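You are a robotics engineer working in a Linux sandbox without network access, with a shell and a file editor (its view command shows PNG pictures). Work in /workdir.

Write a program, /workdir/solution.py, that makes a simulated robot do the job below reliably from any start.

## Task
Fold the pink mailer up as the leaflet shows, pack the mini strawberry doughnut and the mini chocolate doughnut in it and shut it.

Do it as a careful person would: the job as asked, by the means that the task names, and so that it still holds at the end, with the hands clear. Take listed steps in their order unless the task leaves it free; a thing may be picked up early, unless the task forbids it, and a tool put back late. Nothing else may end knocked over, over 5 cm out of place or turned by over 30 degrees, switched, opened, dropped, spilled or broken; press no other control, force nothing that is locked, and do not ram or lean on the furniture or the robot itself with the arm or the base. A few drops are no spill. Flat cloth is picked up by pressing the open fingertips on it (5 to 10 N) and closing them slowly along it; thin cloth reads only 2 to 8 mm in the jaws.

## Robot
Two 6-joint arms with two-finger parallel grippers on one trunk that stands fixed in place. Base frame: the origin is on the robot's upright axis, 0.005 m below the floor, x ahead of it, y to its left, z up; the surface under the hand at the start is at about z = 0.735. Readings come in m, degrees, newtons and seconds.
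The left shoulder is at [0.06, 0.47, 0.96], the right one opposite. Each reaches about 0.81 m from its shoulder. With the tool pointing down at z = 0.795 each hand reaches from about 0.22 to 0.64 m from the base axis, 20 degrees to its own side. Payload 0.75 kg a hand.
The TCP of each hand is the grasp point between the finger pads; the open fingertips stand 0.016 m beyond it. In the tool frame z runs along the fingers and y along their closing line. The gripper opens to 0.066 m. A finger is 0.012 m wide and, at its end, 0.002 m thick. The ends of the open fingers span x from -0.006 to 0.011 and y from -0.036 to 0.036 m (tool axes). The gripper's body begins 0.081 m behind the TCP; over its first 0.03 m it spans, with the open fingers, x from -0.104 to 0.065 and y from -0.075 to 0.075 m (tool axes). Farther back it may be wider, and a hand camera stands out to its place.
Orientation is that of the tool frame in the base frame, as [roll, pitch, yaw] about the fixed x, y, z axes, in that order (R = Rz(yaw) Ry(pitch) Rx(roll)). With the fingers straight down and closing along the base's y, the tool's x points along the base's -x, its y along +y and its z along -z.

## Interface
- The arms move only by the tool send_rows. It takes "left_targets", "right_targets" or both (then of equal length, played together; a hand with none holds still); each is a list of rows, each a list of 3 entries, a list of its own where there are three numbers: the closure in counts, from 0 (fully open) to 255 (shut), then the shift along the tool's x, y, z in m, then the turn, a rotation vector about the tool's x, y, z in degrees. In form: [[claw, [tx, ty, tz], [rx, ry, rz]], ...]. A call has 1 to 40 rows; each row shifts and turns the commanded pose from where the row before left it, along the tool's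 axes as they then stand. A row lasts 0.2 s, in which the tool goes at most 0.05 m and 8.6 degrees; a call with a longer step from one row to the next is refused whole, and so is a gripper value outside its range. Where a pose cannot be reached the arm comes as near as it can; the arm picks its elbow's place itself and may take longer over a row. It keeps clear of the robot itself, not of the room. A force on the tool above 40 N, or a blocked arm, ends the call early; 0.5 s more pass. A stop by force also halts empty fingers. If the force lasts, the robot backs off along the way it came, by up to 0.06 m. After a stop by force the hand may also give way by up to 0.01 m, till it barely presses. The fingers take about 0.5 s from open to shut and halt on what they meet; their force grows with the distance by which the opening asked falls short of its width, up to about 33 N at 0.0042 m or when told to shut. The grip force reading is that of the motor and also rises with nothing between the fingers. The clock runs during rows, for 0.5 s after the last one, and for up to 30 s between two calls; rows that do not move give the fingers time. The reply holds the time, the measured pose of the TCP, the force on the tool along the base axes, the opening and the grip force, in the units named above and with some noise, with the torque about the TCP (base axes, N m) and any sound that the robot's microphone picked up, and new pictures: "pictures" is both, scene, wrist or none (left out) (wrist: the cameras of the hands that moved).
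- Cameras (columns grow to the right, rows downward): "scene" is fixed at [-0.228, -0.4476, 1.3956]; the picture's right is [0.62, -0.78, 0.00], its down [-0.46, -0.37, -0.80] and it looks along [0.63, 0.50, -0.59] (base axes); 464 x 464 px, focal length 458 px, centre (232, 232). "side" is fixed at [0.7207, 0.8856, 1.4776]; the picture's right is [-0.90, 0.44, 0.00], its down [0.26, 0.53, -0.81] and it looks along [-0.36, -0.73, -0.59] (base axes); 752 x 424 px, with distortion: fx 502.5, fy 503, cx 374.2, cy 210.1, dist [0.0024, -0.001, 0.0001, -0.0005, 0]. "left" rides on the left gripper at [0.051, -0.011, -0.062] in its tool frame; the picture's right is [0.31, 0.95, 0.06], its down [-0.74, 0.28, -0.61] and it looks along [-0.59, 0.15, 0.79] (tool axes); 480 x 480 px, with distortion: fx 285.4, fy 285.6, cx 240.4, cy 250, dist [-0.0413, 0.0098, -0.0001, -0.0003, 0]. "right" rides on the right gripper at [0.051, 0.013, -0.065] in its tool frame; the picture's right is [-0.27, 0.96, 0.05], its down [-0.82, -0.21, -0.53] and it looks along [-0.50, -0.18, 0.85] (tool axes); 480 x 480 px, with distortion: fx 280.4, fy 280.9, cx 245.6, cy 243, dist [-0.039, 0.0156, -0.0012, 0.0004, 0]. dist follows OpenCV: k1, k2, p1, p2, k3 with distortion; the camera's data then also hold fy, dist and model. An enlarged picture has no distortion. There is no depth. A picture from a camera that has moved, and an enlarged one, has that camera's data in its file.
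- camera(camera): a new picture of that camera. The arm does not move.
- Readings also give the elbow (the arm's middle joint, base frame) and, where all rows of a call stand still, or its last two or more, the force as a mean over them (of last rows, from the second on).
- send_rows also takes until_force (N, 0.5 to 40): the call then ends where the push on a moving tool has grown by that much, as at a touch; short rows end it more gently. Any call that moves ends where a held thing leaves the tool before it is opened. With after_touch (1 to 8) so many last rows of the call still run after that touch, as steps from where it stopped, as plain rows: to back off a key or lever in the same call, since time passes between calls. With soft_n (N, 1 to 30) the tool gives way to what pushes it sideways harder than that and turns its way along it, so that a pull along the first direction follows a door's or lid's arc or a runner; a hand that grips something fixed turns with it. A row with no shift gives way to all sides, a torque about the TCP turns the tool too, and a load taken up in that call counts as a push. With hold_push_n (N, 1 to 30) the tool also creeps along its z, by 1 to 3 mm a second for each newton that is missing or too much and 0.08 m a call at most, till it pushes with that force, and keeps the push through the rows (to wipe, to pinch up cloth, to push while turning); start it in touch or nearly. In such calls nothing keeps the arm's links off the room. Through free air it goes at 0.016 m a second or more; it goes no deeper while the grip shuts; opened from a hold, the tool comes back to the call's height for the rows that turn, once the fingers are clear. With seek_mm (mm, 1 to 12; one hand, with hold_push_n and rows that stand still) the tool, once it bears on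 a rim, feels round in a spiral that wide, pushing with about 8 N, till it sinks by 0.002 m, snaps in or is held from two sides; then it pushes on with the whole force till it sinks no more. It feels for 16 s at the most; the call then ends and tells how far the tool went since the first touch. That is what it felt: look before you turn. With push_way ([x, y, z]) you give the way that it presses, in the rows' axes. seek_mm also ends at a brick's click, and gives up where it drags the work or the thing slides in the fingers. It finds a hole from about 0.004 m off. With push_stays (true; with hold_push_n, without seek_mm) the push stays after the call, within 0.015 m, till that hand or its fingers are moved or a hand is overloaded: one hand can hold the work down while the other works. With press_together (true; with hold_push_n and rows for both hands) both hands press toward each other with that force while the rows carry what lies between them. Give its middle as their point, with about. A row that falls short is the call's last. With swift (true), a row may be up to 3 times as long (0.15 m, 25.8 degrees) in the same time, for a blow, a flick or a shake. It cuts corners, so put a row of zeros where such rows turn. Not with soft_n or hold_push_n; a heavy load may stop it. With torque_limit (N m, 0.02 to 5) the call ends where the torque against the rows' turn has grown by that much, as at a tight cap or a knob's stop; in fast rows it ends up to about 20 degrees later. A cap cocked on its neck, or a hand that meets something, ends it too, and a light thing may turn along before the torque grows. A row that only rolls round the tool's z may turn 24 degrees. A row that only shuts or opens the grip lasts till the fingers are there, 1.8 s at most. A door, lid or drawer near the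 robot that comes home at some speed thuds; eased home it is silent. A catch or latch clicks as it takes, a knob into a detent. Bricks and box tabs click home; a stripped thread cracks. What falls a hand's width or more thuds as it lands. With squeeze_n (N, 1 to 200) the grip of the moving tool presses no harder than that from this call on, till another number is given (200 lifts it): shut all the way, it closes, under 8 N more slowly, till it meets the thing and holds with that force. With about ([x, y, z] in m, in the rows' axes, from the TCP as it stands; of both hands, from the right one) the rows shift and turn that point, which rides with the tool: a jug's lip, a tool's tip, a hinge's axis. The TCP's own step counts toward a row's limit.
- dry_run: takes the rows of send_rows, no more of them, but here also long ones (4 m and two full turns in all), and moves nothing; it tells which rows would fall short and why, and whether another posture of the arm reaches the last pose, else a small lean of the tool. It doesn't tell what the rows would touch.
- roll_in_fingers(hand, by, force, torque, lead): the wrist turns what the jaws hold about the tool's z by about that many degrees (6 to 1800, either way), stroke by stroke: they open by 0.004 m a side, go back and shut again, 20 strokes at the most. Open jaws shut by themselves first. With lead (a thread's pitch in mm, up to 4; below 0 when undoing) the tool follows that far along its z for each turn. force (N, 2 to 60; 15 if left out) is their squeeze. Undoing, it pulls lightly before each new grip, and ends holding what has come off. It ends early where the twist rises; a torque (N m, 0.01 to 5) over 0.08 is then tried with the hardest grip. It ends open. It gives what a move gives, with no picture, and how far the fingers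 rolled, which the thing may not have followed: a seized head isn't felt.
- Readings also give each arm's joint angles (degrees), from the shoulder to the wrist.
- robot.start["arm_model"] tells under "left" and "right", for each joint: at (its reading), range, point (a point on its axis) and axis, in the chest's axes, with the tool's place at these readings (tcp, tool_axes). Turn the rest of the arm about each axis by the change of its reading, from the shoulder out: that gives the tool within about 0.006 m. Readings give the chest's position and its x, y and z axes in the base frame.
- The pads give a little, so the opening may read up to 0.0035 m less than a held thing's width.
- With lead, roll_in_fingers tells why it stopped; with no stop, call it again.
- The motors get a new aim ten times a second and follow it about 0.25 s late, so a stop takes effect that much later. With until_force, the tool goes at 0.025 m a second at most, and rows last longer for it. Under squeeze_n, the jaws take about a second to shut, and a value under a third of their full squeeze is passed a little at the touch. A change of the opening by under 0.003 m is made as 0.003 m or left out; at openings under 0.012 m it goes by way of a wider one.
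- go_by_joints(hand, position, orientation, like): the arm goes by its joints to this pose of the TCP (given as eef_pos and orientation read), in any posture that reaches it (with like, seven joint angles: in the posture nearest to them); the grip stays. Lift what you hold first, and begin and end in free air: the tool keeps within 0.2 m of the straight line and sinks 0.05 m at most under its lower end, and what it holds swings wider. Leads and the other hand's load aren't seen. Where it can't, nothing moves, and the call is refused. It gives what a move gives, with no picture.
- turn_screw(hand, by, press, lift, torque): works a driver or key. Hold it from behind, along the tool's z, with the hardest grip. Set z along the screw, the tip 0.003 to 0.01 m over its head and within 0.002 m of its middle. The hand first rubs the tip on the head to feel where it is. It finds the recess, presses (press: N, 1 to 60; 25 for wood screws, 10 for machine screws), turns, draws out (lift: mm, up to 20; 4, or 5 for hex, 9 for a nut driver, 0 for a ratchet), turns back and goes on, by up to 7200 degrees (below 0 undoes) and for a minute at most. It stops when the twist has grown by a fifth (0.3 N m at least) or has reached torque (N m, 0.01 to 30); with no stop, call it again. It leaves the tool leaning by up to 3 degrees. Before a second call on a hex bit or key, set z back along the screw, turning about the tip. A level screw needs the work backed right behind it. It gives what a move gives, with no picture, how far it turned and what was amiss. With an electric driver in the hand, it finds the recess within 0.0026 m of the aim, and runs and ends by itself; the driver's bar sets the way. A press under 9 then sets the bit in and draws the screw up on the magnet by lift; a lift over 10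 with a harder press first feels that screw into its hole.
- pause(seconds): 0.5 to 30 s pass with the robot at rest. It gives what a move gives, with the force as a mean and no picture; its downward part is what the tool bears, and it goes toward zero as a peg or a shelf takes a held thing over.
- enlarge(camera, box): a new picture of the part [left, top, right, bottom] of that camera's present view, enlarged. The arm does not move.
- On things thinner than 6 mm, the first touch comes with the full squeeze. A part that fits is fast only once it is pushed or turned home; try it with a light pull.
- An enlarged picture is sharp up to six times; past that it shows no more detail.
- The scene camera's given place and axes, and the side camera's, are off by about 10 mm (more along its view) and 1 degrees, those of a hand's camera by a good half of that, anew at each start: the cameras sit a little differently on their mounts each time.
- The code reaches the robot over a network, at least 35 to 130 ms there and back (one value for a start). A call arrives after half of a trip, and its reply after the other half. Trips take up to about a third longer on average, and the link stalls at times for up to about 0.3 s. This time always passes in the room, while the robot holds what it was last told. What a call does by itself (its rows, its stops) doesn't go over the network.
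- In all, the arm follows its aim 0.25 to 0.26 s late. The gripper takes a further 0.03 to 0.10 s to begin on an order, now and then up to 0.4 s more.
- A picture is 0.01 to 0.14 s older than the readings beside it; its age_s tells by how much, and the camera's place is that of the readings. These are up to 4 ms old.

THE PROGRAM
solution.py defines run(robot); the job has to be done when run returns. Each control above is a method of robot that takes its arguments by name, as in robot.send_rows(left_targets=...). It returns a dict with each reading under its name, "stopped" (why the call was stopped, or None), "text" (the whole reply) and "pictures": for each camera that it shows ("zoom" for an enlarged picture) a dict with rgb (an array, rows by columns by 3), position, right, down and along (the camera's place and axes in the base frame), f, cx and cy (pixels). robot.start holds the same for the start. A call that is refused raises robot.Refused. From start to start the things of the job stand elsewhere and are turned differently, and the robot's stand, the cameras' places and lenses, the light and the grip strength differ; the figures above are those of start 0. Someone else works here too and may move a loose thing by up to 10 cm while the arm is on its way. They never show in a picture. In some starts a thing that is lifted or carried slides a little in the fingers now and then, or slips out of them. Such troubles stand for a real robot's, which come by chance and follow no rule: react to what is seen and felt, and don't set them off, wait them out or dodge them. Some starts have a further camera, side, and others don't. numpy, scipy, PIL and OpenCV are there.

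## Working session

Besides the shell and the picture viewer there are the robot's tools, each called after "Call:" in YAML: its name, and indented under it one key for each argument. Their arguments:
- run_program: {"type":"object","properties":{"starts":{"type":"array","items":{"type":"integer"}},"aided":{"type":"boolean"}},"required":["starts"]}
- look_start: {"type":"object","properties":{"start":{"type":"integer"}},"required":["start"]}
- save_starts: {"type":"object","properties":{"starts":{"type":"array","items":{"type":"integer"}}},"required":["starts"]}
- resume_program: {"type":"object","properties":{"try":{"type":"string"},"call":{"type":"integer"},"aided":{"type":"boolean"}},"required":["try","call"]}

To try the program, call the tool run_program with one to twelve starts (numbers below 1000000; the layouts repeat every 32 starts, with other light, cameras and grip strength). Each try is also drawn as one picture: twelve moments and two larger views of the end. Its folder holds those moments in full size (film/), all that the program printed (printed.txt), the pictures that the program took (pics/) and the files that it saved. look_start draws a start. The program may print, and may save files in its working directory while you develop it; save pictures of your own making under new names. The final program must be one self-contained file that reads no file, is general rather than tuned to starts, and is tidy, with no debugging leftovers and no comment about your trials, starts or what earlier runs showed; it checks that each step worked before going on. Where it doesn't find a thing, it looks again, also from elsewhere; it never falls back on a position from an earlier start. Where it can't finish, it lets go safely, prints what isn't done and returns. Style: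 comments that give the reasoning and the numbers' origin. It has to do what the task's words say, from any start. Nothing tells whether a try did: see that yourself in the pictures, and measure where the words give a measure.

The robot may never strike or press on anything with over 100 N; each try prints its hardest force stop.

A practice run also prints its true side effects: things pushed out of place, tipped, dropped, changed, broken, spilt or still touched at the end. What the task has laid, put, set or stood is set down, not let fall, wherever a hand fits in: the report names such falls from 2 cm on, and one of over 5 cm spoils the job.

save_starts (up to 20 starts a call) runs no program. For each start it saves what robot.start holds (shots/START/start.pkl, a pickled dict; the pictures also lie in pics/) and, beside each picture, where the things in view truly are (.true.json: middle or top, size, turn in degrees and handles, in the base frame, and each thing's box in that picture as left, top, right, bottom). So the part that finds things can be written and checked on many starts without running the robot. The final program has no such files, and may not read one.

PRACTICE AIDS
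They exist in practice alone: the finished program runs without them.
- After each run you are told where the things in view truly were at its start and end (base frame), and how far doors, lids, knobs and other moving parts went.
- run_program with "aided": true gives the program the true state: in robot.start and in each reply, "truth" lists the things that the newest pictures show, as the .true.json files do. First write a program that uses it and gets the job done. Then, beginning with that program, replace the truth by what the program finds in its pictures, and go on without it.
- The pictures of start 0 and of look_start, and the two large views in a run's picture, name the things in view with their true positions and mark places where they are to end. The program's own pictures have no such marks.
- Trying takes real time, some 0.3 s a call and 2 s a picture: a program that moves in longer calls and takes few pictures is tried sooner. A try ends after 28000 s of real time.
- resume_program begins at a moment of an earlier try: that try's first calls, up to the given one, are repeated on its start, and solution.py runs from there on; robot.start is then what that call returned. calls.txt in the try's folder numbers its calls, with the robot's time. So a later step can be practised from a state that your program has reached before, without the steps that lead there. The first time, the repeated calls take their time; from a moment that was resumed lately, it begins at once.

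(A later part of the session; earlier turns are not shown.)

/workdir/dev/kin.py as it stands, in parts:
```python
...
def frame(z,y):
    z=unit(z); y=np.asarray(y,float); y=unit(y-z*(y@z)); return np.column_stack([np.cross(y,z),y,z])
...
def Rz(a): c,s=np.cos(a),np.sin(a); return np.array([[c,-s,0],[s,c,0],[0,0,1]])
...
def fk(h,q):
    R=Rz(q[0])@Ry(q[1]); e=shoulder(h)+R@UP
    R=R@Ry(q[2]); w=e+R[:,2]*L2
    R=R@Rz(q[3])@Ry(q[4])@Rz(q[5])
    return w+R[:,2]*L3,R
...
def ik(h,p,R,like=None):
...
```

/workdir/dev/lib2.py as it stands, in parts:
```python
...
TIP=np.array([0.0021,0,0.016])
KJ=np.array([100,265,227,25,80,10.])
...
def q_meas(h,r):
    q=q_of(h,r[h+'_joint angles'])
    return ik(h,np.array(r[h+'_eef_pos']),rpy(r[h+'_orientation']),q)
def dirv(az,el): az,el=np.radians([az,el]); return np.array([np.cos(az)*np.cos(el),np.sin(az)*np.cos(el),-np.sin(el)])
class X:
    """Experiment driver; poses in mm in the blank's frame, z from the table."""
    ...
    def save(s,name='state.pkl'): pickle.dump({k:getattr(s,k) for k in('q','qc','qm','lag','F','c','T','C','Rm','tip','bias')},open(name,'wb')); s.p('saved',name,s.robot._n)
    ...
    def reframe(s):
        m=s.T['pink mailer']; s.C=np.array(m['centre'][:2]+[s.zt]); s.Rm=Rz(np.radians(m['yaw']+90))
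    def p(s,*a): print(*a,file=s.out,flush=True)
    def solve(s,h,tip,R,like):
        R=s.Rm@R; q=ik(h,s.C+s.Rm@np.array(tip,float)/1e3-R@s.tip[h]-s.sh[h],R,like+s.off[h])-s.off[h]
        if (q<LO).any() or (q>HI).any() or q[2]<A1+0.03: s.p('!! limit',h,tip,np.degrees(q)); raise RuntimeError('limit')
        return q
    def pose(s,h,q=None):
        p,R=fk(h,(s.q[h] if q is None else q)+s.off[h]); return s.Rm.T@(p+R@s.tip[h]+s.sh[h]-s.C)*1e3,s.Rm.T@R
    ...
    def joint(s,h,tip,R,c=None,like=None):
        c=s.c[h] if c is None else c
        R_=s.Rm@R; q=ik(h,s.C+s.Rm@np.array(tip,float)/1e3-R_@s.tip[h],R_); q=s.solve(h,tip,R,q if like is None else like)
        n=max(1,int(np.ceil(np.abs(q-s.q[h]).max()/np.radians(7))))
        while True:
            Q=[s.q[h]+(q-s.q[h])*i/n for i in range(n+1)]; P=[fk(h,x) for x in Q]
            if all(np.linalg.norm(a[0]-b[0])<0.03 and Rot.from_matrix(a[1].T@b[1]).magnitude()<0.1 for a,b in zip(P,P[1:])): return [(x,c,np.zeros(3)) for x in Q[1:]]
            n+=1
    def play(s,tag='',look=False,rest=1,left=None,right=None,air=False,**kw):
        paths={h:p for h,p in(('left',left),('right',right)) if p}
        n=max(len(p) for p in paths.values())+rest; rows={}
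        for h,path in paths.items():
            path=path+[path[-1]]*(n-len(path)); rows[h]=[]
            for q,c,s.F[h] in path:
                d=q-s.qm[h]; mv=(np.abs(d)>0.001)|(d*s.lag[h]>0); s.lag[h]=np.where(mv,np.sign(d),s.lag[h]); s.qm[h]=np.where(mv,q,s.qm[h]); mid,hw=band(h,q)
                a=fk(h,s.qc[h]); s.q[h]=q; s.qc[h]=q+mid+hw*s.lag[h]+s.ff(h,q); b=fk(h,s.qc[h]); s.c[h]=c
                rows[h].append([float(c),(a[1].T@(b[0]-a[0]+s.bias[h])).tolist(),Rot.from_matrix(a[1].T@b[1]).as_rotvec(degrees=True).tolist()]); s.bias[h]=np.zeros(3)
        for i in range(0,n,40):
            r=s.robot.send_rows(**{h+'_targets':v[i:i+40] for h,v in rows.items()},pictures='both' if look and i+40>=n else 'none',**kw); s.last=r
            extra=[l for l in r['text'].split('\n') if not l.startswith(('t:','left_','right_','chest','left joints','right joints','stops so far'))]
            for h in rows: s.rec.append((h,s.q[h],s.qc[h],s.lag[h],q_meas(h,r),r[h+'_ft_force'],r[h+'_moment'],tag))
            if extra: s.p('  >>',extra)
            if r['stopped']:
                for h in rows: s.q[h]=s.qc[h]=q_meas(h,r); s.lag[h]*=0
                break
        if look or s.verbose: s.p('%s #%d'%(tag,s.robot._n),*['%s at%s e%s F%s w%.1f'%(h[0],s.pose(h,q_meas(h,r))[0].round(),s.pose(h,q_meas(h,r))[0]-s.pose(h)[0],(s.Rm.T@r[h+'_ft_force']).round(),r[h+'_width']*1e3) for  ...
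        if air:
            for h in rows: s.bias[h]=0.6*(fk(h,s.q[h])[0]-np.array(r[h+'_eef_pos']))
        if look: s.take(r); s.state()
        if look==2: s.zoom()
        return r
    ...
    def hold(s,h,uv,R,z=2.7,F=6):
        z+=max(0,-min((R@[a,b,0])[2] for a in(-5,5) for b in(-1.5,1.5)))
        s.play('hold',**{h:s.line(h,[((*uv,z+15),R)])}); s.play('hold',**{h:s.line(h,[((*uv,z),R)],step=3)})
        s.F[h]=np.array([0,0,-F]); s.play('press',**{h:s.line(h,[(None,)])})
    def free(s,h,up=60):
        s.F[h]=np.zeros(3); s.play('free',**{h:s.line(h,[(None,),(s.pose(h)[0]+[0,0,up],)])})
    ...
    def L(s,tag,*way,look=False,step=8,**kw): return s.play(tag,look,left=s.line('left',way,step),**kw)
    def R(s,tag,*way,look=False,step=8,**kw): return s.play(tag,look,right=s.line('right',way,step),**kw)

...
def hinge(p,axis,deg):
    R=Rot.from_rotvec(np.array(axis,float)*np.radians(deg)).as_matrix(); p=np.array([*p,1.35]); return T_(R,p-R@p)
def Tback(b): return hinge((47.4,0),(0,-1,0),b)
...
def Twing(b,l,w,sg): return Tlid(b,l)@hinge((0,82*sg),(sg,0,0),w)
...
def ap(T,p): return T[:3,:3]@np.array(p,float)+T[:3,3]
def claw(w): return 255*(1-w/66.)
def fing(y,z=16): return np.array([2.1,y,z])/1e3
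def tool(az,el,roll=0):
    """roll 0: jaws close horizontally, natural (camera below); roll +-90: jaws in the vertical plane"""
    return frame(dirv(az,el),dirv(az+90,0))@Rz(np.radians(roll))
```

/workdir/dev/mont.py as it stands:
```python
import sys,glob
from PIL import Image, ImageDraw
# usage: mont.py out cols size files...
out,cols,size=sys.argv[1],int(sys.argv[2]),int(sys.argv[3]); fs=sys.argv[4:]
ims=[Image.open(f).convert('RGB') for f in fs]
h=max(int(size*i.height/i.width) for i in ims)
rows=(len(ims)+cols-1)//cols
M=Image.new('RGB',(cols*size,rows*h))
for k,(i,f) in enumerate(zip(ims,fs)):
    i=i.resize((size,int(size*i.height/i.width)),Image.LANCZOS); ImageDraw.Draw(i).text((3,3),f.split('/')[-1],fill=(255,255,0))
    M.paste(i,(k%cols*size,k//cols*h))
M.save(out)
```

```bash
cd /workdir && dev/last | sed 's/Lbe=[0-9]*//; s/Lwing=[0-9]*//; s/box.*-86.0 0//'
```

```text
/workdir/runs/016_start12
to 90 #9 r at[78 -92 37] e[0.5 -1.1 0] F[-5 -4 1] w66.1 |    Rbe=89
dwell 0 #10 r at[78 -121 18] e[-0.2 1.4 0.2] F[1 2 1] w66.1 |    Rbe=44
to 90 #11 r at[78 -92 37] e[-0.2 -0.5 -0.1] F[-4 -4 1] w66.1 |    Rbe=90
dwell 8 #13 r at[77 -120 18] e[-0.9 1.7 0.4] F[1 1 2] w66.1 |    Rbe=52
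to 90 #14 r at[79 -92 37] e[0.7 -0.3 -0.8] F[-5 -4 -1] w66.1 |    Rbe=90
dwell 0 #15 r at[78 -121 18] e[0.1 0.8 -0] F[2 1 1] w66.1 |    Rbe=52
to 110 #16 r at[78 -81 35] e[0.1 -1.9 -0.7] F[-4 -5 1] w66.1 |    Rbe=108
dwell 0 #17 r at[78 -118 24] e[0.2 0.3 0.5] F[1 0 1] w66.1 |    Rbe=57
to 130 #18 r at[78 -68 30] e[0.4 -0.7 -0.1] F[-4 -4 2] w66.1 |    Rbe=130
dwell 0 #19 r at[78 -111 29] e[0.3 1.2 -0.6] F[3 2 -1] w66.1 |    Rbe=67
to 150 #20 r at[80 -60 22] e[1.8 -0.2 1.1] F[-3 -4 2] w66.1 |    Rbe=149
dwell 0 #21 r at[79 -105 34] e[0.8 1.3 0.2] F[4 3 -2] w66.1 |    Rbe=77
to 170 #22 r at[80 -54 11] e[2.2 0.5 1.7] F[-4 -4 2] w66.1 |    Rbe=168
dwell 0 #23 r at[78 -98 35] e[0.4 0.8 -0.9] F[4 3 -1] w66.1 |    Rbe=88
to 110 #30 r at[-77 -79 36] e[0.9 0.1 0.1] F[-1 -4 2] w66.1 |   Rbe=88 Rfe=113
dwell 0 #31 r at[-78 -118 23] e[-0.3 0.1 -0.6] F[0 1 1] w66.1 |   Rbe=88 Rfe=57
to 110 #32 r at[-78 -79 37] e[-0.1 -0.7 0.9] F[-2 -4 -0] w66.1 |   Rbe=88 Rfe=111
dwell 0 #33 r at[-78 -116 25] e[-0.4 2 1.4] F[-0 1 2] w66.1 |   Rbe=88 Rfe=60
to 110 #34 r at[-79 -79 35] e[-1.1 -0 -0.4] F[-2 -4 0] w66.1 |   Rbe=88 Rfe=113
dwell 3 #36 r at[-78 -116 23] e[-0.4 1.4 -0.5] F[1 1 2] w66.1 |   Rbe=88 Rfe=65
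to 110 #37 r at[-79 -79 36] e[-1.2 0.2 0.5] F[-3 -4 0] w66.1 |   Rbe=88 Rfe=113
dwell 25 #39 r at[-80 -117 26] e[-2 1.1 2] F[1 1 1] w66.1 |   Rbe=88 Rfe=66
to 130 #40 r at[-79 -67 30] e[-1.1 1 0.7] F[-2 -3 2] w66.1 |   Rbe=88 Rfe=133
dwell 8 #42 r at[-79 -111 29] e[-0.9 1.9 -0.4] F[1 -0 1] w66.1 |   Rbe=88 Rfe=79
end #46 r at[-79 -138 82] e[-1.2 2.4 2.2] F[0 -1 -3] w66.1 |   Rbe=88 Rfe=79
```

```bash
cd /workdir
cat > dev/e1.py <<'E'
O=np.zeros(3)
def flift(x,h,H,e,n,R,top,F=5,da=7):
    """friction lift: H(a) hinge transform, e edge point, n outward normal"""
    e=np.array([*e,0.]); n=np.array([*n,0.])
    x.H(h,'down',(e+8*n+[0,0,8],R),air=True)
    x.H(h,'lift',(e+5*n,None,None,(0,0,-2)),(e+1*n,),(e-2*n,None,None,-F*n+[0,0,-2]),(None,),(None,),*[(ap(H(a),e-2*n),None,None,H(a)[:3,:3]@(-F*n)) for a in np.arange(da,top+.1,da)],look=1,step=12)
def wing(x):
    RH=frame(dirv(85,60),[-1,0,0])
    RS=frame(dirv(-90,85),[0,1,0]); x.tip['left']=fing(15)
    x.play('over',left=x.joint('left',(171,155,40),RS,claw(30)),right=x.joint('right',(-25,-105,40),RH,255),air=True)
    x.hold('right',(-25,-105),RH,F=12)
    H=lambda a:Twing(0,0,a,1)
    flift(x,'left',H,(171,144.6),(0,1),RS,56)
    x.L('more',*[(ap(H(a),(171,r+82,0)),None,None,O) for a,r in((64,59),(72,56),(80,53),(90,50))],look=1,rest=5)
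    x.L('off',(ap(H(70),(171,134,0)),),(ap(H(45),(171,146,0)),),((171,145,70),),look=True)
def back(x):
    w=x.T['Lwing']['now']; b=x.T['B']['now']; l=0; x.reframe(); x.tip['left']=TIP
    R0=frame([0,-1,0],[0,0,-1])
    G=lambda b,l,v=106:(ap(Twing(b,l,w,1),(171,v,1.35)),Twing(b,l,w,1)[:3,:3]@R0)
    x.L('pre',(*G(b,l,160),claw(20)),G(b,l),look=True)
    x.L('grip',(None,None,255),look=True,rest=3)
    x.L('lift',*[G(40*t,-10*t) for t in np.linspace(.1,1,10)],look=True)
    x.L('push',*[G(40+55*t,-10-30*t) for t in np.linspace(.1,1,10)],look=2)
    x.free('right',15); x.hold('right',(-25,-150),x.pose('right')[1],F=10)
    x.L('push',*[G(95+35*t,-40-25*t) for t in np.linspace(.1,1,7)],look=1)
    x.L('push',*[G(130+27*t,-65-25*t) for t in np.linspace(.1,1,7)],look=2,rest=20)
    x.L('relax',*[G(157-67*t,-90+40*t) for t in np.linspace(.1,1,10)],look=True)
    x.L('open',(None,None,claw(30)),look=True,rest=3)
    x.L('out',G(90,-50,170),look=2)
E
(cat dev/e1.py; cat <<'E'
def run(robot):
    x=X(robot,12); wing(x); x.save('wing.pkl')
    if x.T.get('Lwing',{'now':0})['now']>25: back(x); x.save('back.pkl')
E
) | dev/mk
```

```text
(no output)
```

Call:
run_program:
  starts: [12]
  aided: true

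```text
start 12: the program ran to its end; ended at 24 s after 10 calls; force stops 0; side effects: gift right side is still touched; picture: runs/017_start12/film.png
truly, at the start (base frame, m): pink mailer middle [0.35, -0.019, 0.722], turned -85.0 degrees; mini strawberry doughnut middle [0.432, 0.297, 0.735], turned 90.0 degrees; pink mailer inside top [0.354, -0.019, 0.723], turned -85.0 degrees; mini chocolate doughnut middle [0.451, -0.253, 0.735], turned 1.0 degrees; pink mailer right outer wall middle [0.36, -0.148, 0.722], turned to -0.0 degrees (shut 90.0, open 0.0); pink mailer right front ear middle [0.278, -0.136, 0.722], turned to -0.0 degrees (shut 90.0, open 0.0); pink mailer right wall top middle [0.363, -0.186, 0.722], turned to -0.0 degrees (shut 90.0, open 0.0); pink mailer right inner wall middle [0.366, -0.224, 0.722], turned to -0.0 degrees (shut 90.0, open 0.0); pink mailer left inner wall middle [0.333, 0.186, 0.722], turned to -0.0 degrees (shut 90.0, open 0.0); pink mailer left wall top middle [0.336, 0.148, 0.722], turned to -0.0 degrees (shut 90.0, open 0.0); pink mailer right back ear middle [0.44, -0.123, 0.722], turned to 0.0 degrees (shut 90.0, open 0.0); pink mailer left outer wall middle [0.339, 0.11, 0.722], turned to -0.0 degrees (shut 90.0, open 0.0); pink mailer front wall middle [0.267, -0.026, 0.722], turned to -0.0 degrees (shut 90.0, open 0.0); pink mailer left front ear middle [0.26, 0.085, 0.722], turned to -0.0 degrees (shut 90.0, open 0.0); pink mailer left back ear middle [0.422, 0.098, 0.722], turned to 0.0 degrees (shut 90.0, open 0.0); pink mailer back wall middle [0.433, -0.012, 0.722], turned to -0.0 degrees (shut 90.0, open 0.0)
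truly, at the end (base frame, m): pink mailer middle [0.351, -0.019, 0.722], turned -86.0 degrees; mini strawberry doughnut middle [0.432, 0.297, 0.735], turned 90.0 degrees; pink mailer inside top [0.355, -0.019, 0.723], turned -86.0 degrees; mini chocolate doughnut middle [0.451, -0.253, 0.735], turned 1.0 degrees; pink mailer right outer wall middle [0.36, -0.148, 0.722], turned to -0.0 degrees (shut 90.0, open 0.0); pink mailer right front ear middle [0.278, -0.135, 0.722], turned to 0.3 degrees (shut 90.0, open 0.0); pink mailer right wall top middle [0.363, -0.186, 0.722], turned to 0.1 degrees (shut 90.0, open 0.0); pink mailer left lid wing middle [0.506, 0.1, 0.727], turned to 12.0 degrees (shut 90.0, open 0.0); pink mailer right inner wall middle [0.366, -0.224, 0.722], turned to -0.0 degrees (shut 90.0, open 0.0); pink mailer right back ear middle [0.44, -0.124, 0.722], turned to 0.3 degrees (shut 90.0, open 0.0); pink mailer left back ear middle [0.424, 0.097, 0.722], turned to 0.0 degrees (shut 90.0, open 0.0); pink mailer front wall middle [0.268, -0.025, 0.722], turned to 0.0 degrees (shut 90.0, open 0.0); pink mailer back wall middle [0.434, -0.013, 0.722], turned to 0.0 degrees (shut 90.0, open 0.0); pink mailer lid middle [0.515, -0.007, 0.722], turned to -0.0 degrees (shut 90.0, open 0.0); pink mailer tuck flap middle [0.592, -0.002, 0.722], turned to 0.0 degrees (shut 90.0, open 0.0); pink mailer right lid wing middle [0.521, -0.115, 0.722], turned to 0.0 degrees (shut 90.0, open 0.0)
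truly, parts that move: pink mailer right outer wall turns from 90 (shut) to 0 (open) degrees: -0 at the start, -0 to -0 on the way, -0 at the end; pink mailer right front ear turns from 90 (shut) to 0 (open) degrees: -0 at the start, -0 to 0.3 on the way, 0.3 at the end; pink mailer right wall top turns from 90 (shut) to 0 (open) degrees: -0 at the start, -0 to 0.1 on the way, 0.1 at the end; pink mailer right inner wall turns from 90 (shut) to 0 (open) degrees: -0 at the start, -0 to -0 on the way, -0 at the end; pink mailer left inner wall turns from 90 (shut) to 0 (open) degrees: -0 at the start, -0 to -0 on the way, -0 at the end; pink mailer left wall top turns from 90 (shut) to 0 (open) degrees: -0 at the start, -0 to -0 on the way, -0 at the end; pink mailer right back ear turns from 90 (shut) to 0 (open) degrees: 0 at the start, 0 to 0.3 on the way, 0.3 at the end; pink mailer left outer wall turns from 90 (shut) to 0 (open) degrees: -0 at the start, -0 to -0 on the way, 0 at the end
```

```bash
cd /workdir && dev/last 3 400
```

```text
/workdir/runs/017_start12
lift #9 l at[164 113 46] e[-7.4 -4 -4.5] F[-6 6 1] w30.0 | box [1 -0.1 1.5] -86.0 0 Lwing=12
more #10 l at[171 84 53] e[0.3 0.7 1.6] F[-7 6 -0] w30.0 | box [1 -0.1 1.5] -86.0 0 Lwing=12
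off #11 l at[171 146 69] e[0.1 1.1 -0.6] F[4 -3 -2] w30.0 | box [1 -0.1 1.5] -86.0 0 Lwing=12
saved wing.pkl 11
```

```bash
cd /workdir && (cat dev/e1.py; cat <<'E'
def run(robot):
    x=X(robot,12)
    RH=frame(dirv(85,60),[-1,0,0])
    RS=frame(dirv(-90,85),[0,1,0]); x.tip['left']=fing(15)
    x.play('over',left=x.joint('left',(171,155,40),RS,claw(30)),right=x.joint('right',(-25,-105,40),RH,255),air=True)
    x.hold('right',(-25,-105),RH,F=12)
    H=lambda a:Twing(0,0,a,1); e=np.array([171,144.6,0]); n=np.array([0,1.,0]); F=5; h='left'
    x.H(h,'down',(e+8*n+[0,0,8],RS),air=True)
    x.H(h,'in',(e+5*n,None,None,(0,0,-2)),(e+1*n,),(e-2*n,None,None,-F*n+[0,0,-2]),look=1)
    for a in range(7,57,7):
        r=x.H(h,'a%d'%a,(ap(H(a),e-2*n),None,None,H(a)[:3,:3]@(-F*n)),look=1,step=12,rest=0)
        x.p('   q',np.degrees(x.q[h]),'cmd-meas',np.degrees(x.qc[h]-q_meas(h,r)),x.lag[h],'tip in wing',ap(np.linalg.inv(H(x.T['Lwing']['now'])),x.pose(h,q_meas(h,r))[0]),x.Rm.T@(x.T['Lwing']['pivot']-x.C)*1e3)
E
) | dev/mk
```

```text
(no output)
```

Call:
run_program:
  starts: [12]
  aided: true

```text
start 12: the program ran to its end; ended at 23 s after 16 calls; force stops 0; side effects: gift right side is still touched; picture: runs/018_start12/film.png
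truly, at the start (base frame, m): pink mailer middle [0.35, -0.019, 0.722], turned -85.0 degrees; mini strawberry doughnut middle [0.432, 0.297, 0.735], turned 90.0 degrees; pink mailer inside top [0.354, -0.019, 0.723], turned -85.0 degrees; mini chocolate doughnut middle [0.451, -0.253, 0.735], turned 1.0 degrees; pink mailer right outer wall middle [0.36, -0.148, 0.722], turned to -0.0 degrees (shut 90.0, open 0.0); pink mailer right front ear middle [0.278, -0.136, 0.722], turned to -0.0 degrees (shut 90.0, open 0.0); pink mailer right wall top middle [0.363, -0.186, 0.722], turned to -0.0 degrees (shut 90.0, open 0.0); pink mailer right inner wall middle [0.366, -0.224, 0.722], turned to -0.0 degrees (shut 90.0, open 0.0); pink mailer left inner wall middle [0.333, 0.186, 0.722], turned to -0.0 degrees (shut 90.0, open 0.0); pink mailer left wall top middle [0.336, 0.148, 0.722], turned to -0.0 degrees (shut 90.0, open 0.0); pink mailer right back ear middle [0.44, -0.123, 0.722], turned to 0.0 degrees (shut 90.0, open 0.0); pink mailer left outer wall middle [0.339, 0.11, 0.722], turned to -0.0 degrees (shut 90.0, open 0.0); pink mailer front wall middle [0.267, -0.026, 0.722], turned to -0.0 degrees (shut 90.0, open 0.0); pink mailer left front ear middle [0.26, 0.085, 0.722], turned to -0.0 degrees (shut 90.0, open 0.0); pink mailer left back ear middle [0.422, 0.098, 0.722], turned to 0.0 degrees (shut 90.0, open 0.0); pink mailer back wall middle [0.433, -0.012, 0.722], turned to -0.0 degrees (shut 90.0, open 0.0)
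truly, at the end (base frame, m): pink mailer middle [0.352, -0.019, 0.722], turned -86.0 degrees; mini strawberry doughnut middle [0.432, 0.297, 0.735], turned 90.0 degrees; pink mailer inside top [0.356, -0.019, 0.723], turned -86.0 degrees; mini chocolate doughnut middle [0.451, -0.253, 0.735], turned 1.0 degrees; pink mailer right outer wall middle [0.361, -0.148, 0.722], turned to 0.0 degrees (shut 90.0, open 0.0); pink mailer right front ear middle [0.278, -0.135, 0.722], turned to 1.0 degrees (shut 90.0, open 0.0); pink mailer left lid wing middle [0.508, 0.099, 0.722], turned to -0.4 degrees (shut 90.0, open 0.0); pink mailer right wall top middle [0.363, -0.186, 0.722], turned to 0.0 degrees (shut 90.0, open 0.0); pink mailer right inner wall middle [0.366, -0.224, 0.722], turned to -0.0 degrees (shut 90.0, open 0.0); pink mailer left back ear middle [0.426, 0.097, 0.722], turned to 0.0 degrees (shut 90.0, open 0.0); pink mailer right back ear middle [0.441, -0.124, 0.722], turned to 1.0 degrees (shut 90.0, open 0.0); pink mailer lid middle [0.516, -0.008, 0.722], turned to 0.5 degrees (shut 90.0, open 0.0); pink mailer front wall middle [0.27, -0.024, 0.722], turned to 0.0 degrees (shut 90.0, open 0.0); pink mailer back wall middle [0.435, -0.013, 0.722], turned to -0.0 degrees (shut 90.0, open 0.0); pink mailer tuck flap middle [0.594, -0.003, 0.723], turned to 0.0 degrees (shut 90.0, open 0.0); pink mailer left outer wall middle [0.344, 0.11, 0.722], turned to -0.0 degrees (shut 90.0, open 0.0)
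truly, parts that move: pink mailer right outer wall turns from 90 (shut) to 0 (open) degrees: -0 at the start, -0 to 1.1 on the way, 0 at the end; pink mailer right front ear turns from 90 (shut) to 0 (open) degrees: -0 at the start, -0 to 1 on the way, 1 at the end; pink mailer right wall top turns from 90 (shut) to 0 (open) degrees: -0 at the start, -0 to -0 on the way, 0 at the end; pink mailer right inner wall turns from 90 (shut) to 0 (open) degrees: -0 at the start, -0 to -0 on the way, -0 at the end; pink mailer left inner wall turns from 90 (shut) to 0 (open) degrees: -0 at the start, -0 to -0 on the way, -0 at the end; pink mailer left wall top turns from 90 (shut) to 0 (open) degrees: -0 at the start, -0 to -0 on the way, -0 at the end; pink mailer right back ear turns from 90 (shut) to 0 (open) degrees: 0 at the start, 0 to 1 on the way, 1 at the end; pink mailer left outer wall turns from 90 (shut) to 0 (open) degrees: -0 at the start, -0 to -0 on the way, -0 at the end
```

```bash
cd /workdir && dev/last 3 400
```

```text
/workdir/runs/018_start12
in #9 l at[172 141 1] e[1 -1.2 0.6] F[-2 10 0] w30.8 | box [1 -0.1 1.5] -86.0 0 
a7 #10 l at[173 140 7] e[1.5 -2.4 -0.7] F[3 6 -2] w30.8 | box [2 -0.2 1.5] -86.0 0 Lwing=6
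 q [-37.5 57.5 57.9 -1.3 60.5 -39.3] cmd-meas [-1.4 -3.1 -0.9 -1.1 0.2 0] [-1 -1 -1 1 1 -1] tip in wing [172.5 140.2 0.9] [165.5 78.9 1.5]
a14 #11 l at[172 139 15] e[1.1 -2.2 0] F[2 6 -2] w30.8 | box [2 -0.2 1.5] -86.0 0 Lwing=11
 q [-37.6 56.9 57.6 -1.2 61.4 -39.5] cmd-meas [-1.3 -2.8 -1.2 -1.1 0.4 -0.1] [-1 -1 -1 1 1 -1] tip in wing [172.1 140.5 3.2] [166.5 78.8 2.5]
a21 #12 l at[171 138 21] e[0.4 -0.8 -1.1] F[3 6 -2] w30.8 | box [2 -0.2 3.5] -86.0 1 Lwing=13 Rbe=1 Rfe=1 Rout=1 lid=1
 q [-37.7 56.4 57 -1.2 62.4 -39.7] cmd-meas [-1.3 -2.5 -1.8 -1 0.9 -0.2] [-1 -1 -1 1 1 -1] tip in wing [171.4 141.2 7.4] [166.5 78.8 5.5]
a28 #13 l at[162 124 30] e[-9.1 -11.7 1.5] F[-2 1 -1] w30.0 | box [2 -0.2 1.5] -86.0 0 Rbe=1 Rfe=1 lid=0
 q [-37.9 56.2 56 -1.1 63.6 -40] cmd-meas [-0.1 -2.3 -1.4 -0.2 0.4 -0] [-1 -1 -1 1 1 -1] tip in wing [161.9 124.2 30.4] [166.5 78.8 1.5]
a35 #14 l at[164 122 38] e[-7 -10.4 2.7] F[-1 1 -1] w30.0 | box [2 -0.2 1.5] -86.0 0 Rbe=1 Rfe=1 lid=0
 q [-38.2 56.2 54.7 -1.1 64.9 -40.4] cmd-meas [-0.3 -2.3 -1.1 0 0.2 -0.3] [-1 -1 -1 1 1 -1] tip in wing [164 121.8 38] [166.5 78.8 1.5]
a42 #15 l at[163 119 39] e[-7.7 -8.9 -1.5] F[-5 5 1] w30.0 | box [2 -0.2 1.5] -86.0 0 Rbe=1 Rfe=1 lid=0
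 q [-38.6 56.4 53.1 -1 66.3 -40.9] cmd-meas [-0.2 -0.3 -1 0.2 0.3 -0.3] [-1 1 -1 1 1 -1] tip in wing [163.3 118.8 39.6] [166.5 78.8 1.5]
a49 #16 l at[164 115 42] e[-7.3 -7.9 -3.7] F[-5 5 1] w30.0 | box [2 -0.2 1.5] -86.0 0 Rbe=1 Rfe=1 lid=0
 q [-38.9 56.9 51.1 -0.9 67.8 -41.4] cmd-meas [-0.2 -0.4 -1 0.2 0.5 -0.4] [-1 1 -1 1 1 -1] tip in wing [163.7 114.6 42.7] [166.5 78.8 1.5]
a56 #17 l at[164 111 46] e[-6.9 -5.5 -4.6] F[-6 5 1] w30.0 | box [2 -0.2 1.5] -86.0 0 Rbe=1 Rfe=1 lid=0
 q [-39.4 57.6 48.8 -0.9 69.4 -41.9] cmd-meas [-0.2 -0.2 -1.5 -0 0.7 -0.3] [-1 1 -1 1 1 -1] tip in wing [164.1 111.2 46.4] [166.5 78.8 1.5]
```

```bash
cd /workdir && python3 - <<'E'
s=open('dev/e1.py').read()
s=s.replace("(-25,-105,40),RH,255),air=True)\n    x.hold('right',(-25,-105),RH,F=12)","(150,-40,40),RH,255),air=True)\n    x.hold('right',(150,-40),RH,F=12)")
s=s.replace("    x.L('pre',","    x.free('right',20); x.hold('right',(-15,-75),x.pose('right')[1],F=10)\n    x.L('pre',")
open('dev/e1.py','w').write(s)
E
(cat dev/e1.py; cat <<'E'
def run(robot):
    x=X(robot,12); wing(x); x.save('wing.pkl')
    if x.T.get('Lwing',{'now':0})['now']>25: back(x); x.save('back.pkl')
E
) | dev/mk
```

```text
(no output)
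```

Call:
run_program:
  starts: [12]
  aided: true

```text
start 12: the program ran to its end; ended at 72 s after 33 calls; force stops 0; side effects: gift right side is still touched; picture: runs/019_start12/film.png
truly, at the start (base frame, m): pink mailer middle [0.35, -0.019, 0.722], turned -85.0 degrees; mini strawberry doughnut middle [0.432, 0.297, 0.735], turned 90.0 degrees; pink mailer inside top [0.354, -0.019, 0.723], turned -85.0 degrees; mini chocolate doughnut middle [0.451, -0.253, 0.735], turned 1.0 degrees; pink mailer right outer wall middle [0.36, -0.148, 0.722], turned to -0.0 degrees (shut 90.0, open 0.0); pink mailer right front ear middle [0.278, -0.136, 0.722], turned to -0.0 degrees (shut 90.0, open 0.0); pink mailer right wall top middle [0.363, -0.186, 0.722], turned to -0.0 degrees (shut 90.0, open 0.0); pink mailer right inner wall middle [0.366, -0.224, 0.722], turned to -0.0 degrees (shut 90.0, open 0.0); pink mailer left inner wall middle [0.333, 0.186, 0.722], turned to -0.0 degrees (shut 90.0, open 0.0); pink mailer left wall top middle [0.336, 0.148, 0.722], turned to -0.0 degrees (shut 90.0, open 0.0); pink mailer right back ear middle [0.44, -0.123, 0.722], turned to 0.0 degrees (shut 90.0, open 0.0); pink mailer left outer wall middle [0.339, 0.11, 0.722], turned to -0.0 degrees (shut 90.0, open 0.0); pink mailer front wall middle [0.267, -0.026, 0.722], turned to -0.0 degrees (shut 90.0, open 0.0); pink mailer left front ear middle [0.26, 0.085, 0.722], turned to -0.0 degrees (shut 90.0, open 0.0); pink mailer left back ear middle [0.422, 0.098, 0.722], turned to 0.0 degrees (shut 90.0, open 0.0); pink mailer back wall middle [0.433, -0.012, 0.722], turned to -0.0 degrees (shut 90.0, open 0.0)
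truly, at the end (base frame, m): pink mailer middle [0.297, -0.056, 0.722], turned -73.0 degrees; mini strawberry doughnut middle [0.432, 0.297, 0.735], turned 90.0 degrees; pink mailer inside top [0.301, -0.054, 0.723], turned -73.0 degrees; mini chocolate doughnut middle [0.451, -0.253, 0.735], turned 1.0 degrees; pink mailer right outer wall middle [0.336, -0.179, 0.722], turned to -0.0 degrees (shut 90.0, open 0.0); pink mailer right wall top middle [0.348, -0.216, 0.722], turned to 1.0 degrees (shut 90.0, open 0.0); pink mailer right back ear middle [0.406, -0.138, 0.734], turned to 0.7 degrees (shut 90.0, open 0.0); pink mailer right inner wall middle [0.359, -0.252, 0.723], turned to 0.8 degrees (shut 90.0, open 0.0); pink mailer right front ear middle [0.253, -0.186, 0.723], turned to 0.6 degrees (shut 90.0, open 0.0); pink mailer left lid wing middle [0.398, 0.087, 0.785], turned to 19.4 degrees (shut 90.0, open 0.0); pink mailer right lid wing middle [0.468, -0.115, 0.779], turned to 0.0 degrees (shut 90.0, open 0.0); pink mailer back wall middle [0.375, -0.031, 0.734], turned to 20.4 degrees (shut 90.0, open 0.0); pink mailer front wall middle [0.219, -0.081, 0.722], turned to 0.9 degrees (shut 90.0, open 0.0); pink mailer left back ear middle [0.34, 0.074, 0.734], turned to -0.0 degrees (shut 90.0, open 0.0); pink mailer tuck flap middle [0.487, 0.004, 0.837], turned to 0.0 degrees (shut 90.0, open 0.0); pink mailer lid middle [0.436, -0.012, 0.78], turned to 26.4 degrees (shut 90.0, open 0.0)
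truly, parts that move: pink mailer right outer wall turns from 90 (shut) to 0 (open) degrees: -0 at the start, -0 to 10 on the way, -0 at the end; pink mailer right front ear turns from 90 (shut) to 0 (open) degrees: -0 at the start, -0 to 9.1 on the way, 0.6 at the end; pink mailer right wall top turns from 90 (shut) to 0 (open) degrees: -0 at the start, -0 to 1 on the way, 1 at the end; pink mailer right inner wall turns from 90 (shut) to 0 (open) degrees: -0 at the start, -0 to 0.8 on the way, 0.8 at the end; pink mailer left inner wall turns from 90 (shut) to 0 (open) degrees: -0 at the start, -0 to -0 on the way, -0 at the end; pink mailer left wall top turns from 90 (shut) to 0 (open) degrees: -0 at the start, -0 to -0 on the way, -0 at the end; pink mailer right back ear turns from 90 (shut) to 0 (open) degrees: 0 at the start, 0 to 7.9 on the way, 0.7 at the end; pink mailer left outer wall turns from 90 (shut) to 0 (open) degrees: -0 at the start, -0 to -0 on the way, 0 at the end
```

```bash
cd /workdir && dev/last 3 400
```

```text
/workdir/runs/019_start12
lift #9 l at[170 119 49] e[-0.9 2.1 -1.4] F[-5 9 5] w30.8 | box [0 0 1.5] -85.0 0 Lwing=52
more #10 l at[172 84 53] e[0.9 0.9 1.5] F[-6 7 0] w30.0 | box [0 0 1.5] -85.0 0 Lwing=26
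off #11 l at[171 145 69] e[0.4 0.3 -1.1] F[5 -4 -1] w30.0 | box [0 0 1.5] -85.0 0 Lwing=26
saved wing.pkl 11
pre #16 l at[190 112 31] e[18.8 8.5 19.3] F[-8 15 24] w21.0 | box [1.1 0.9 1.5] -86.0 0 Lwing=32
grip #17 l at[192 112 31] e[21 8.2 19.1] F[-7 13 25] w2.8 | box [2 -0.2 1.5] -87.0 0 B=4 Lwing=30 lid=1
lift #18 l at[160 118 85] e[17.9 14 2.4] F[9 4 -2] w2.0 | box [0.1 1 1.5] -85.0 0 B=25 Lwing=29 lid=7
push #19 l at[88 115 136] e[24.8 11.8 14.6] F[9 9 5] w3.4 | box [0.1 1 1.5] -85.0 0 B=63 Lwing=35 lid=3
push #26 l at[34 106 126] e[19.1 2.3 18.4] F[9 1 13] w2.2 | box [-48.4 -25.9 1.5] -77.0 0 B=52 Lwing=21 Rfe=1 Rin=1 Rtop=1 lid=20
push #27 l at[13 114 85] e[20.2 10.4 3.3] F[5 11 8] w3.1 | box [-67.3 -35.3 1.5] -68.0 0 Lwing=21 Rfe=1 Rin=1 Rtop=1 lid=63
relax #30 l at[78 105 110] e[-2.8 1.6 -4] F[-4 3 1] w1.7 | box [-55.1 -33.3 17.5] -73.0 10 B=17 F=1 Lwing=11 Rbe=8 Rfe=9 Rin=1 Rout=10 Rtop=1 lid=26
open #31 l at[80 105 111] e[-0.7 1.8 -3.2] F[-3 2 1] w29.7 | box [-56 -32.2 1.5] -73.0 0 B=20 F=1 Lwing=19 Rbe=1 Rfe=1 Rin=1 Rtop=1 lid=26
out #32 l at[63 163 134] e[-0.2 1.2 -1.2] F[2 -3 -2] w29.7 | box [-56 -32.2 1.5] -73.0 0 B=20 F=1 Lwing=19 Rbe=1 Rfe=1 Rin=1 Rtop=1 lid=26
saved back.pkl 34
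```

```bash
cd /workdir
cat >> dev/lib2.py <<'E'
def hand_pts(w):
    P=[(2.1+a*(5+.34*s),b*(w/2+2+.37*s),16-s) for s in(0,35,70) for a in(-1,1) for b in(-1,1)]
    for xs,y,zs in(((-25,25),75,(-81,-111)),((51,65),25,(-59,-79)),((-60,-104),25,(-94,-144)),((-35,35),35,(-150,-220))):
        P+=[(a,b*y,c) for a in xs for b in(-1,1) for c in zs]
    return np.array(P)/1e3
E
python3 - <<'E'
s=open('/workdir/dev/lib2.py').read()
s=s.replace("            path=path+[path[-1]]","""            W=np.concatenate([(lambda p,R:p+s.sh[h]+hand_pts(66*(1-c/255))[4:]@R.T)(*fk(h,q+s.off[h])) for q,c,_ in path])
            if W[:,2].min()<s.zt+0.003: s.p('!! table',tag,h,(W[:,2].min()-s.zt)*1e3,W[:,2].argmin()%40+4)
            if ((W[:,0]<0.18)&(W[:,2]<0.84)).any(): s.p('!! platform',tag,h,W[W[:,2]<0.84,0].min())
            if min(abs(q[4]) for q,_,_ in path)<0.2: s.p('!! singular',tag,h)
            path=path+[path[-1]]""")
open('/workdir/dev/lib2.py','w').write(s)
s=open('/workdir/dev/e1.py').read()
s=s[:s.index('def wing(x)')]+'''def back(x):
    RH=frame(dirv(85,60),[-1,0,0])
    RS=frame(dirv(-90,85),[0,1,0]); x.tip['left']=fing(15)
    x.play('over',left=x.joint('left',(85,142,40),RS,claw(30)),right=x.joint('right',(-15,-70,40),RH,255),air=True)
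    x.hold('right',(-15,-70),RH,F=12)
    flift(x,'left',lambda a:hinge((0,89.85),(1,0,0),a),(85,133.7),(0,1),RS,56)
    x.L('off',(None,None,None,O),((85,140,50),),look=1); x.reframe()
    x.tip['left']=fing(33)
    W=lambda b,v,az,el,r=55,d=0:(ap(Tback(b),(47.4+r,v,d)),frame(dirv(az,el),Tback(b)[:3,:3]@[0,0,-1]))
    x.L('pre',((98,145,30),W(0,0,-90,28)[1],0),((98,145,10),),air=True)
    x.L('scoop',((98,142,2),),((100,96,2),),step=5,look=2)
    x.L('up',W(10,90,-90,26),W(20,84,-90,23),W(30,80,-90,20),look=1,step=4)
    x.L('up',W(45,78,-92,16),W(60,78,-95,13),look=1)
    x.L('up',W(75,78,-98,13),W(90,78,-100,13),W(105,78,-102,13),W(118,78,-104,15),look=2,rest=12)
    x.L('relax',W(100,78,-100,13),W(80,78,-98,13),W(60,78,-95,13),W(50,78,-92,16),look=1)
    x.L('out',W(50,165,-92,16),look=1)
def back2(x):
    x.reframe(); x.tip['left']=TIP
    W=lambda b,v,az,el,r=60,d=-2:(ap(Tback(b),(47.4+r,v,d)),tool(az,el))
    x.free('right',15); x.hold('right',(-35,-110),x.pose('right')[1],F=12)
    x.L('pre',(*W(45,165,-105,18),255),W(45,70,-110,18),W(60,65,-118,15),look=1)
    x.L('push',W(75,65,-120,15),W(90,65,-122,18),W(105,65,-120,28),W(120,65,-115,40),look=1)
    x.L('push',W(135,65,-110,50),W(148,65,-105,58),W(160,65,-100,65),look=2,rest=20)
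    x.L('relax',W(148,65,-105,58),W(135,65,-110,50),W(120,65,-115,40),W(105,65,-120,28),W(90,65,-122,18),W(75,65,-120,15),W(70,165,-110,18),look=2)
'''
open('/workdir/dev/e1.py','w').write(s)
E
(cat dev/e1.py; cat <<'E'
def run(robot):
    x=X(robot,12); back(x); x.save('back.pkl')
    if x.T['B']['now']>50: back2(x); x.save('back2.pkl')
E
) | dev/mk
```

```text
(no output)
```

Call:
run_program:
  starts: [12]
  aided: true

```text
start 12: the program crashed; ended at 32 s after 15 calls; force stops 0; side effects: gift is still touched; gift back is still touched; gift left back ear is still touched; gift left inner is still touched; picture: runs/020_start12/film.png
truly, at the start (base frame, m): pink mailer middle [0.35, -0.019, 0.722], turned -85.0 degrees; mini strawberry doughnut middle [0.432, 0.297, 0.735], turned 90.0 degrees; pink mailer inside top [0.354, -0.019, 0.723], turned -85.0 degrees; mini chocolate doughnut middle [0.451, -0.253, 0.735], turned 1.0 degrees; pink mailer right outer wall middle [0.36, -0.148, 0.722], turned to -0.0 degrees (shut 90.0, open 0.0); pink mailer right front ear middle [0.278, -0.136, 0.722], turned to -0.0 degrees (shut 90.0, open 0.0); pink mailer right wall top middle [0.363, -0.186, 0.722], turned to -0.0 degrees (shut 90.0, open 0.0); pink mailer right inner wall middle [0.366, -0.224, 0.722], turned to -0.0 degrees (shut 90.0, open 0.0); pink mailer left inner wall middle [0.333, 0.186, 0.722], turned to -0.0 degrees (shut 90.0, open 0.0); pink mailer left wall top middle [0.336, 0.148, 0.722], turned to -0.0 degrees (shut 90.0, open 0.0); pink mailer right back ear middle [0.44, -0.123, 0.722], turned to 0.0 degrees (shut 90.0, open 0.0); pink mailer left outer wall middle [0.339, 0.11, 0.722], turned to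 -0.0 degrees (shut 90.0, open 0.0); pink mailer front wall middle [0.267, -0.026, 0.722], turned to -0.0 degrees (shut 90.0, open 0.0); pink mailer left front ear middle [0.26, 0.085, 0.722], turned to -0.0 degrees (shut 90.0, open 0.0); pink mailer left back ear middle [0.422, 0.098, 0.722], turned to 0.0 degrees (shut 90.0, open 0.0); pink mailer back wall middle [0.433, -0.012, 0.722], turned to -0.0 degrees (shut 90.0, open 0.0)
truly, at the end (base frame, m): pink mailer middle [0.347, -0.018, 0.74], turned -83.0 degrees; mini strawberry doughnut middle [0.432, 0.297, 0.735], turned 90.0 degrees; pink mailer inside top [0.351, -0.018, 0.741], turned -83.0 degrees; mini chocolate doughnut middle [0.451, -0.253, 0.735], turned 1.0 degrees; pink mailer left back ear middle [0.412, 0.094, 0.777], turned to 23.1 degrees (shut 90.0, open 0.0); pink mailer right outer wall middle [0.362, -0.145, 0.722], turned to 11.1 degrees (shut 90.0, open 0.0); pink mailer left outer wall middle [0.332, 0.108, 0.757], turned to -11.5 degrees (shut 90.0, open 0.0); pink mailer right front ear middle [0.279, -0.136, 0.722], turned to 10.2 degrees (shut 90.0, open 0.0); pink mailer left lid wing middle [0.493, 0.099, 0.792], turned to 0.0 degrees (shut 90.0, open 0.0); pink mailer right wall top middle [0.367, -0.183, 0.722], turned to -0.0 degrees (shut 90.0, open 0.0); pink mailer right back ear middle [0.439, -0.119, 0.731], turned to 8.9 degrees (shut 90.0, open 0.0); pink mailer left wall top middle [0.328, 0.147, 0.757], turned to -2.4 degrees (shut 90.0, open 0.0); pink mailer front wall middle [0.265, -0.028, 0.74], turned to 0.1 degrees (shut 90.0, open 0.0); pink mailer back wall middle [0.429, -0.011, 0.749], turned to 16.2 degrees (shut 90.0, open 0.0); pink mailer left inner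 wall middle [0.323, 0.184, 0.754], turned to -1.5 degrees (shut 90.0, open 0.0); pink mailer right inner wall middle [0.371, -0.221, 0.722], turned to -0.0 degrees (shut 90.0, open 0.0)
truly, parts that move: pink mailer right outer wall turns from 90 (shut) to 0 (open) degrees: -0 at the start, -0 to 11.1 on the way, 11.1 at the end; pink mailer right front ear turns from 90 (shut) to 0 (open) degrees: -0 at the start, -0 to 10.2 on the way, 10.2 at the end; pink mailer right wall top turns from 90 (shut) to 0 (open) degrees: -0 at the start, -0 to -0 on the way, -0 at the end; pink mailer right inner wall turns from 90 (shut) to 0 (open) degrees: -0 at the start, -0 to -0 on the way, -0 at the end; pink mailer left inner wall turns from 90 (shut) to 0 (open) degrees: -0 at the start, -1.5 to -0 on the way, -1.5 at the end; pink mailer left wall top turns from 90 (shut) to 0 (open) degrees: -0 at the start, -2.4 to -0 on the way, -2.4 at the end; pink mailer right back ear turns from 90 (shut) to 0 (open) degrees: 0 at the start, 0 to 8.9 on the way, 8.9 at the end; pink mailer left outer wall turns from 90 (shut) to 0 (open) degrees: -0 at the start, -11.5 to -0 on the way, -11.5 at the end
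Traceback (most recent call last):
  File "solution.py", line 212, in run
    x=X(robot,12); back(x); x.save('back.pkl')
                   ~~~~^^^
  File "solution.py", line 200, in back
    x.L('up',W(75,78,-98,13),W(90,78,-100,13),W(105,78,-102,13),W(118,78,-104,15),look=2,rest=12)
    ~~~^^^^^^^^^^^^^^^^^^^^^^^^^^^^^^^^^^^^^^^^^^^^^^^^^^^^^^^^^^^^^^^^^^^^^^^^^^^^^^^^^^^^^^^^^^
  File "solution.py", line 157, in L
    def L(s,tag,*way,look=False,step=8,**kw): return s.play(tag,look,left=s.line('left',way,step),**kw)
                                                                          ~~~~~~^^^^^^^^^^^^^^^^^
  File "solution.py", line 96, in line
    q=s.solve(h,p0+(p1-p0)*i/n,R0@Rot.from_rotvec(rv*i/n).as_matrix(),q); out.append((q,c+(c1-c)*i/n,F+(F1-F)*i/n))
  File "solution.py", line 84, in solve
    if (q<LO).any() or (q>HI).any() or q[2]<A1+0.03: s.p('!! limit',h,tip,np.degrees(q)); raise RuntimeError('limit')
                                                                                          ^^^^^^^^^^^^^^^^^^^^^^^^^^^
RuntimeError: limit
```

```bash
cd /workdir && dev/last 4 360
```

```text
/workdir/runs/020_start12
lift #9 l at[86 119 32] e[0.7 5 -3.3] F[-3 10 3] w30.8 | box [1 -0.1 1.5] -86.0 0 Lbe=46
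off #10 l at[85 139 49] e[-0 -1.3 -1.1] F[4 -4 -2] w30.0 | box [1 -0.1 1.5] -86.0 0 Lbe=20
scoop #12 l at[101 97 2] e[1.4 0.9 0.1] F[-3 5 4] w65.8 | box [0 0 1.5] -86.0 0 Lbe=25
up #15 l at[100 88 20] e[4.1 8 -7.8] F[5 2 -6] w66.1 | box [1 -0.1 8.5] -86.0 4 B=10 Lbe=22 Rbe=3 Rfe=4 Rout=4
up #16 l at[84 87 42] e[7.6 9 -6.2] F[5 4 -2] w66.1 | box [-3.9 1.3 19.5] -83.0 11 B=16 Lbe=23 Lin=-2 Lout=-12 Ltop=-2 Rbe=9 Rfe=10 Rout=11
!! limit left [38 78 55.2] [-33.1 51.2 109.1 -106.3 68.8 170.1]
```

```bash
cd /workdir && python3 - <<'E'
exec(open('dev/kin.py').read()); exec(open('dev/lib2.py').read())
Rm=Rz(np.radians(4)); C=np.array([.351,-.019,.7205])
def est(h,tip,R,e):
    R=Rm@R; q=ik(h,C+Rm@np.array(tip)/1e3-R@fing(33),R)
    f=lambda q:(lambda p,R:p+R@fing(33))(*fk(h,q)); J=np.array([(f(q+e*1e-5)-f(q))/1e-5 for e in np.eye(6)])@Rm
    Cc=J.T@np.diag(1/KJ)@J*1e3; print(np.degrees(q),Cc.round(1).tolist(),np.linalg.eigvalsh(Cc),np.linalg.solve(Cc,e))
est('left',(96,80,28),frame(dirv(-90,20),[.5,0,-.87]),[4.1,8,-7.8])
est('left',(76,78,48),frame(dirv(-95,13),[.87,0,-.5]),[7.6,9,-6.2])
E
```

```text
[ -30.9   49.   102.1 -111.6   56.    92.8] [[3.3, 1.1, 0.9], [1.1, 1.6, -0.8], [0.9, -0.8, 2.0]] [0.3 2.6 4. ] [ 1.8  1.7 -4.2]
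[ -30.5   49.8  105.7 -112.1   66.2  126.6] [[3.6, 1.1, 0.9], [1.1, 1.4, -0.6], [0.9, -0.6, 2.0]] [0.4 2.4 4.3] [ 1.4  4.3 -2.4]
```

```bash
cd /workdir && ls runs/020_start12/film runs/020_start12/pics | tr '\n' ' '; python3 dev/mont.py pics/m.png 3 420 runs/020_start12/pics/*zoom.png $(ls runs/020_start12/pics/*left.png | tail -1)
```

```text
runs/020_start12/film: 00_0s.png 01_8s.png 02_8s.png 03_14s.png 04_18s.png 05_19s.png 06_19s.png 07_26s.png 08_30s.png 09_32s.png 10_32s.png 11_32s.png  runs/020_start12/pics: 000_left.json 000_left.png 000_right.json 000_right.png 000_scene.json 000_scene.png 000_side.json 000_side.png 010_left.json 010_left.png 010_scene.json 010_scene.png 011_left.json 011_left.png 011_scene.json 011_scene.png 013_left.json 013_left.png 013_scene.json 013_scene.png 014_zoom.json 014_zoom.png 015_zoom.json 015_zoom.png 016_left.json 016_left.png 016_scene.json 016_scene.png 017_left.json 017_left.png 017_scene.json 017_scene.png 
```

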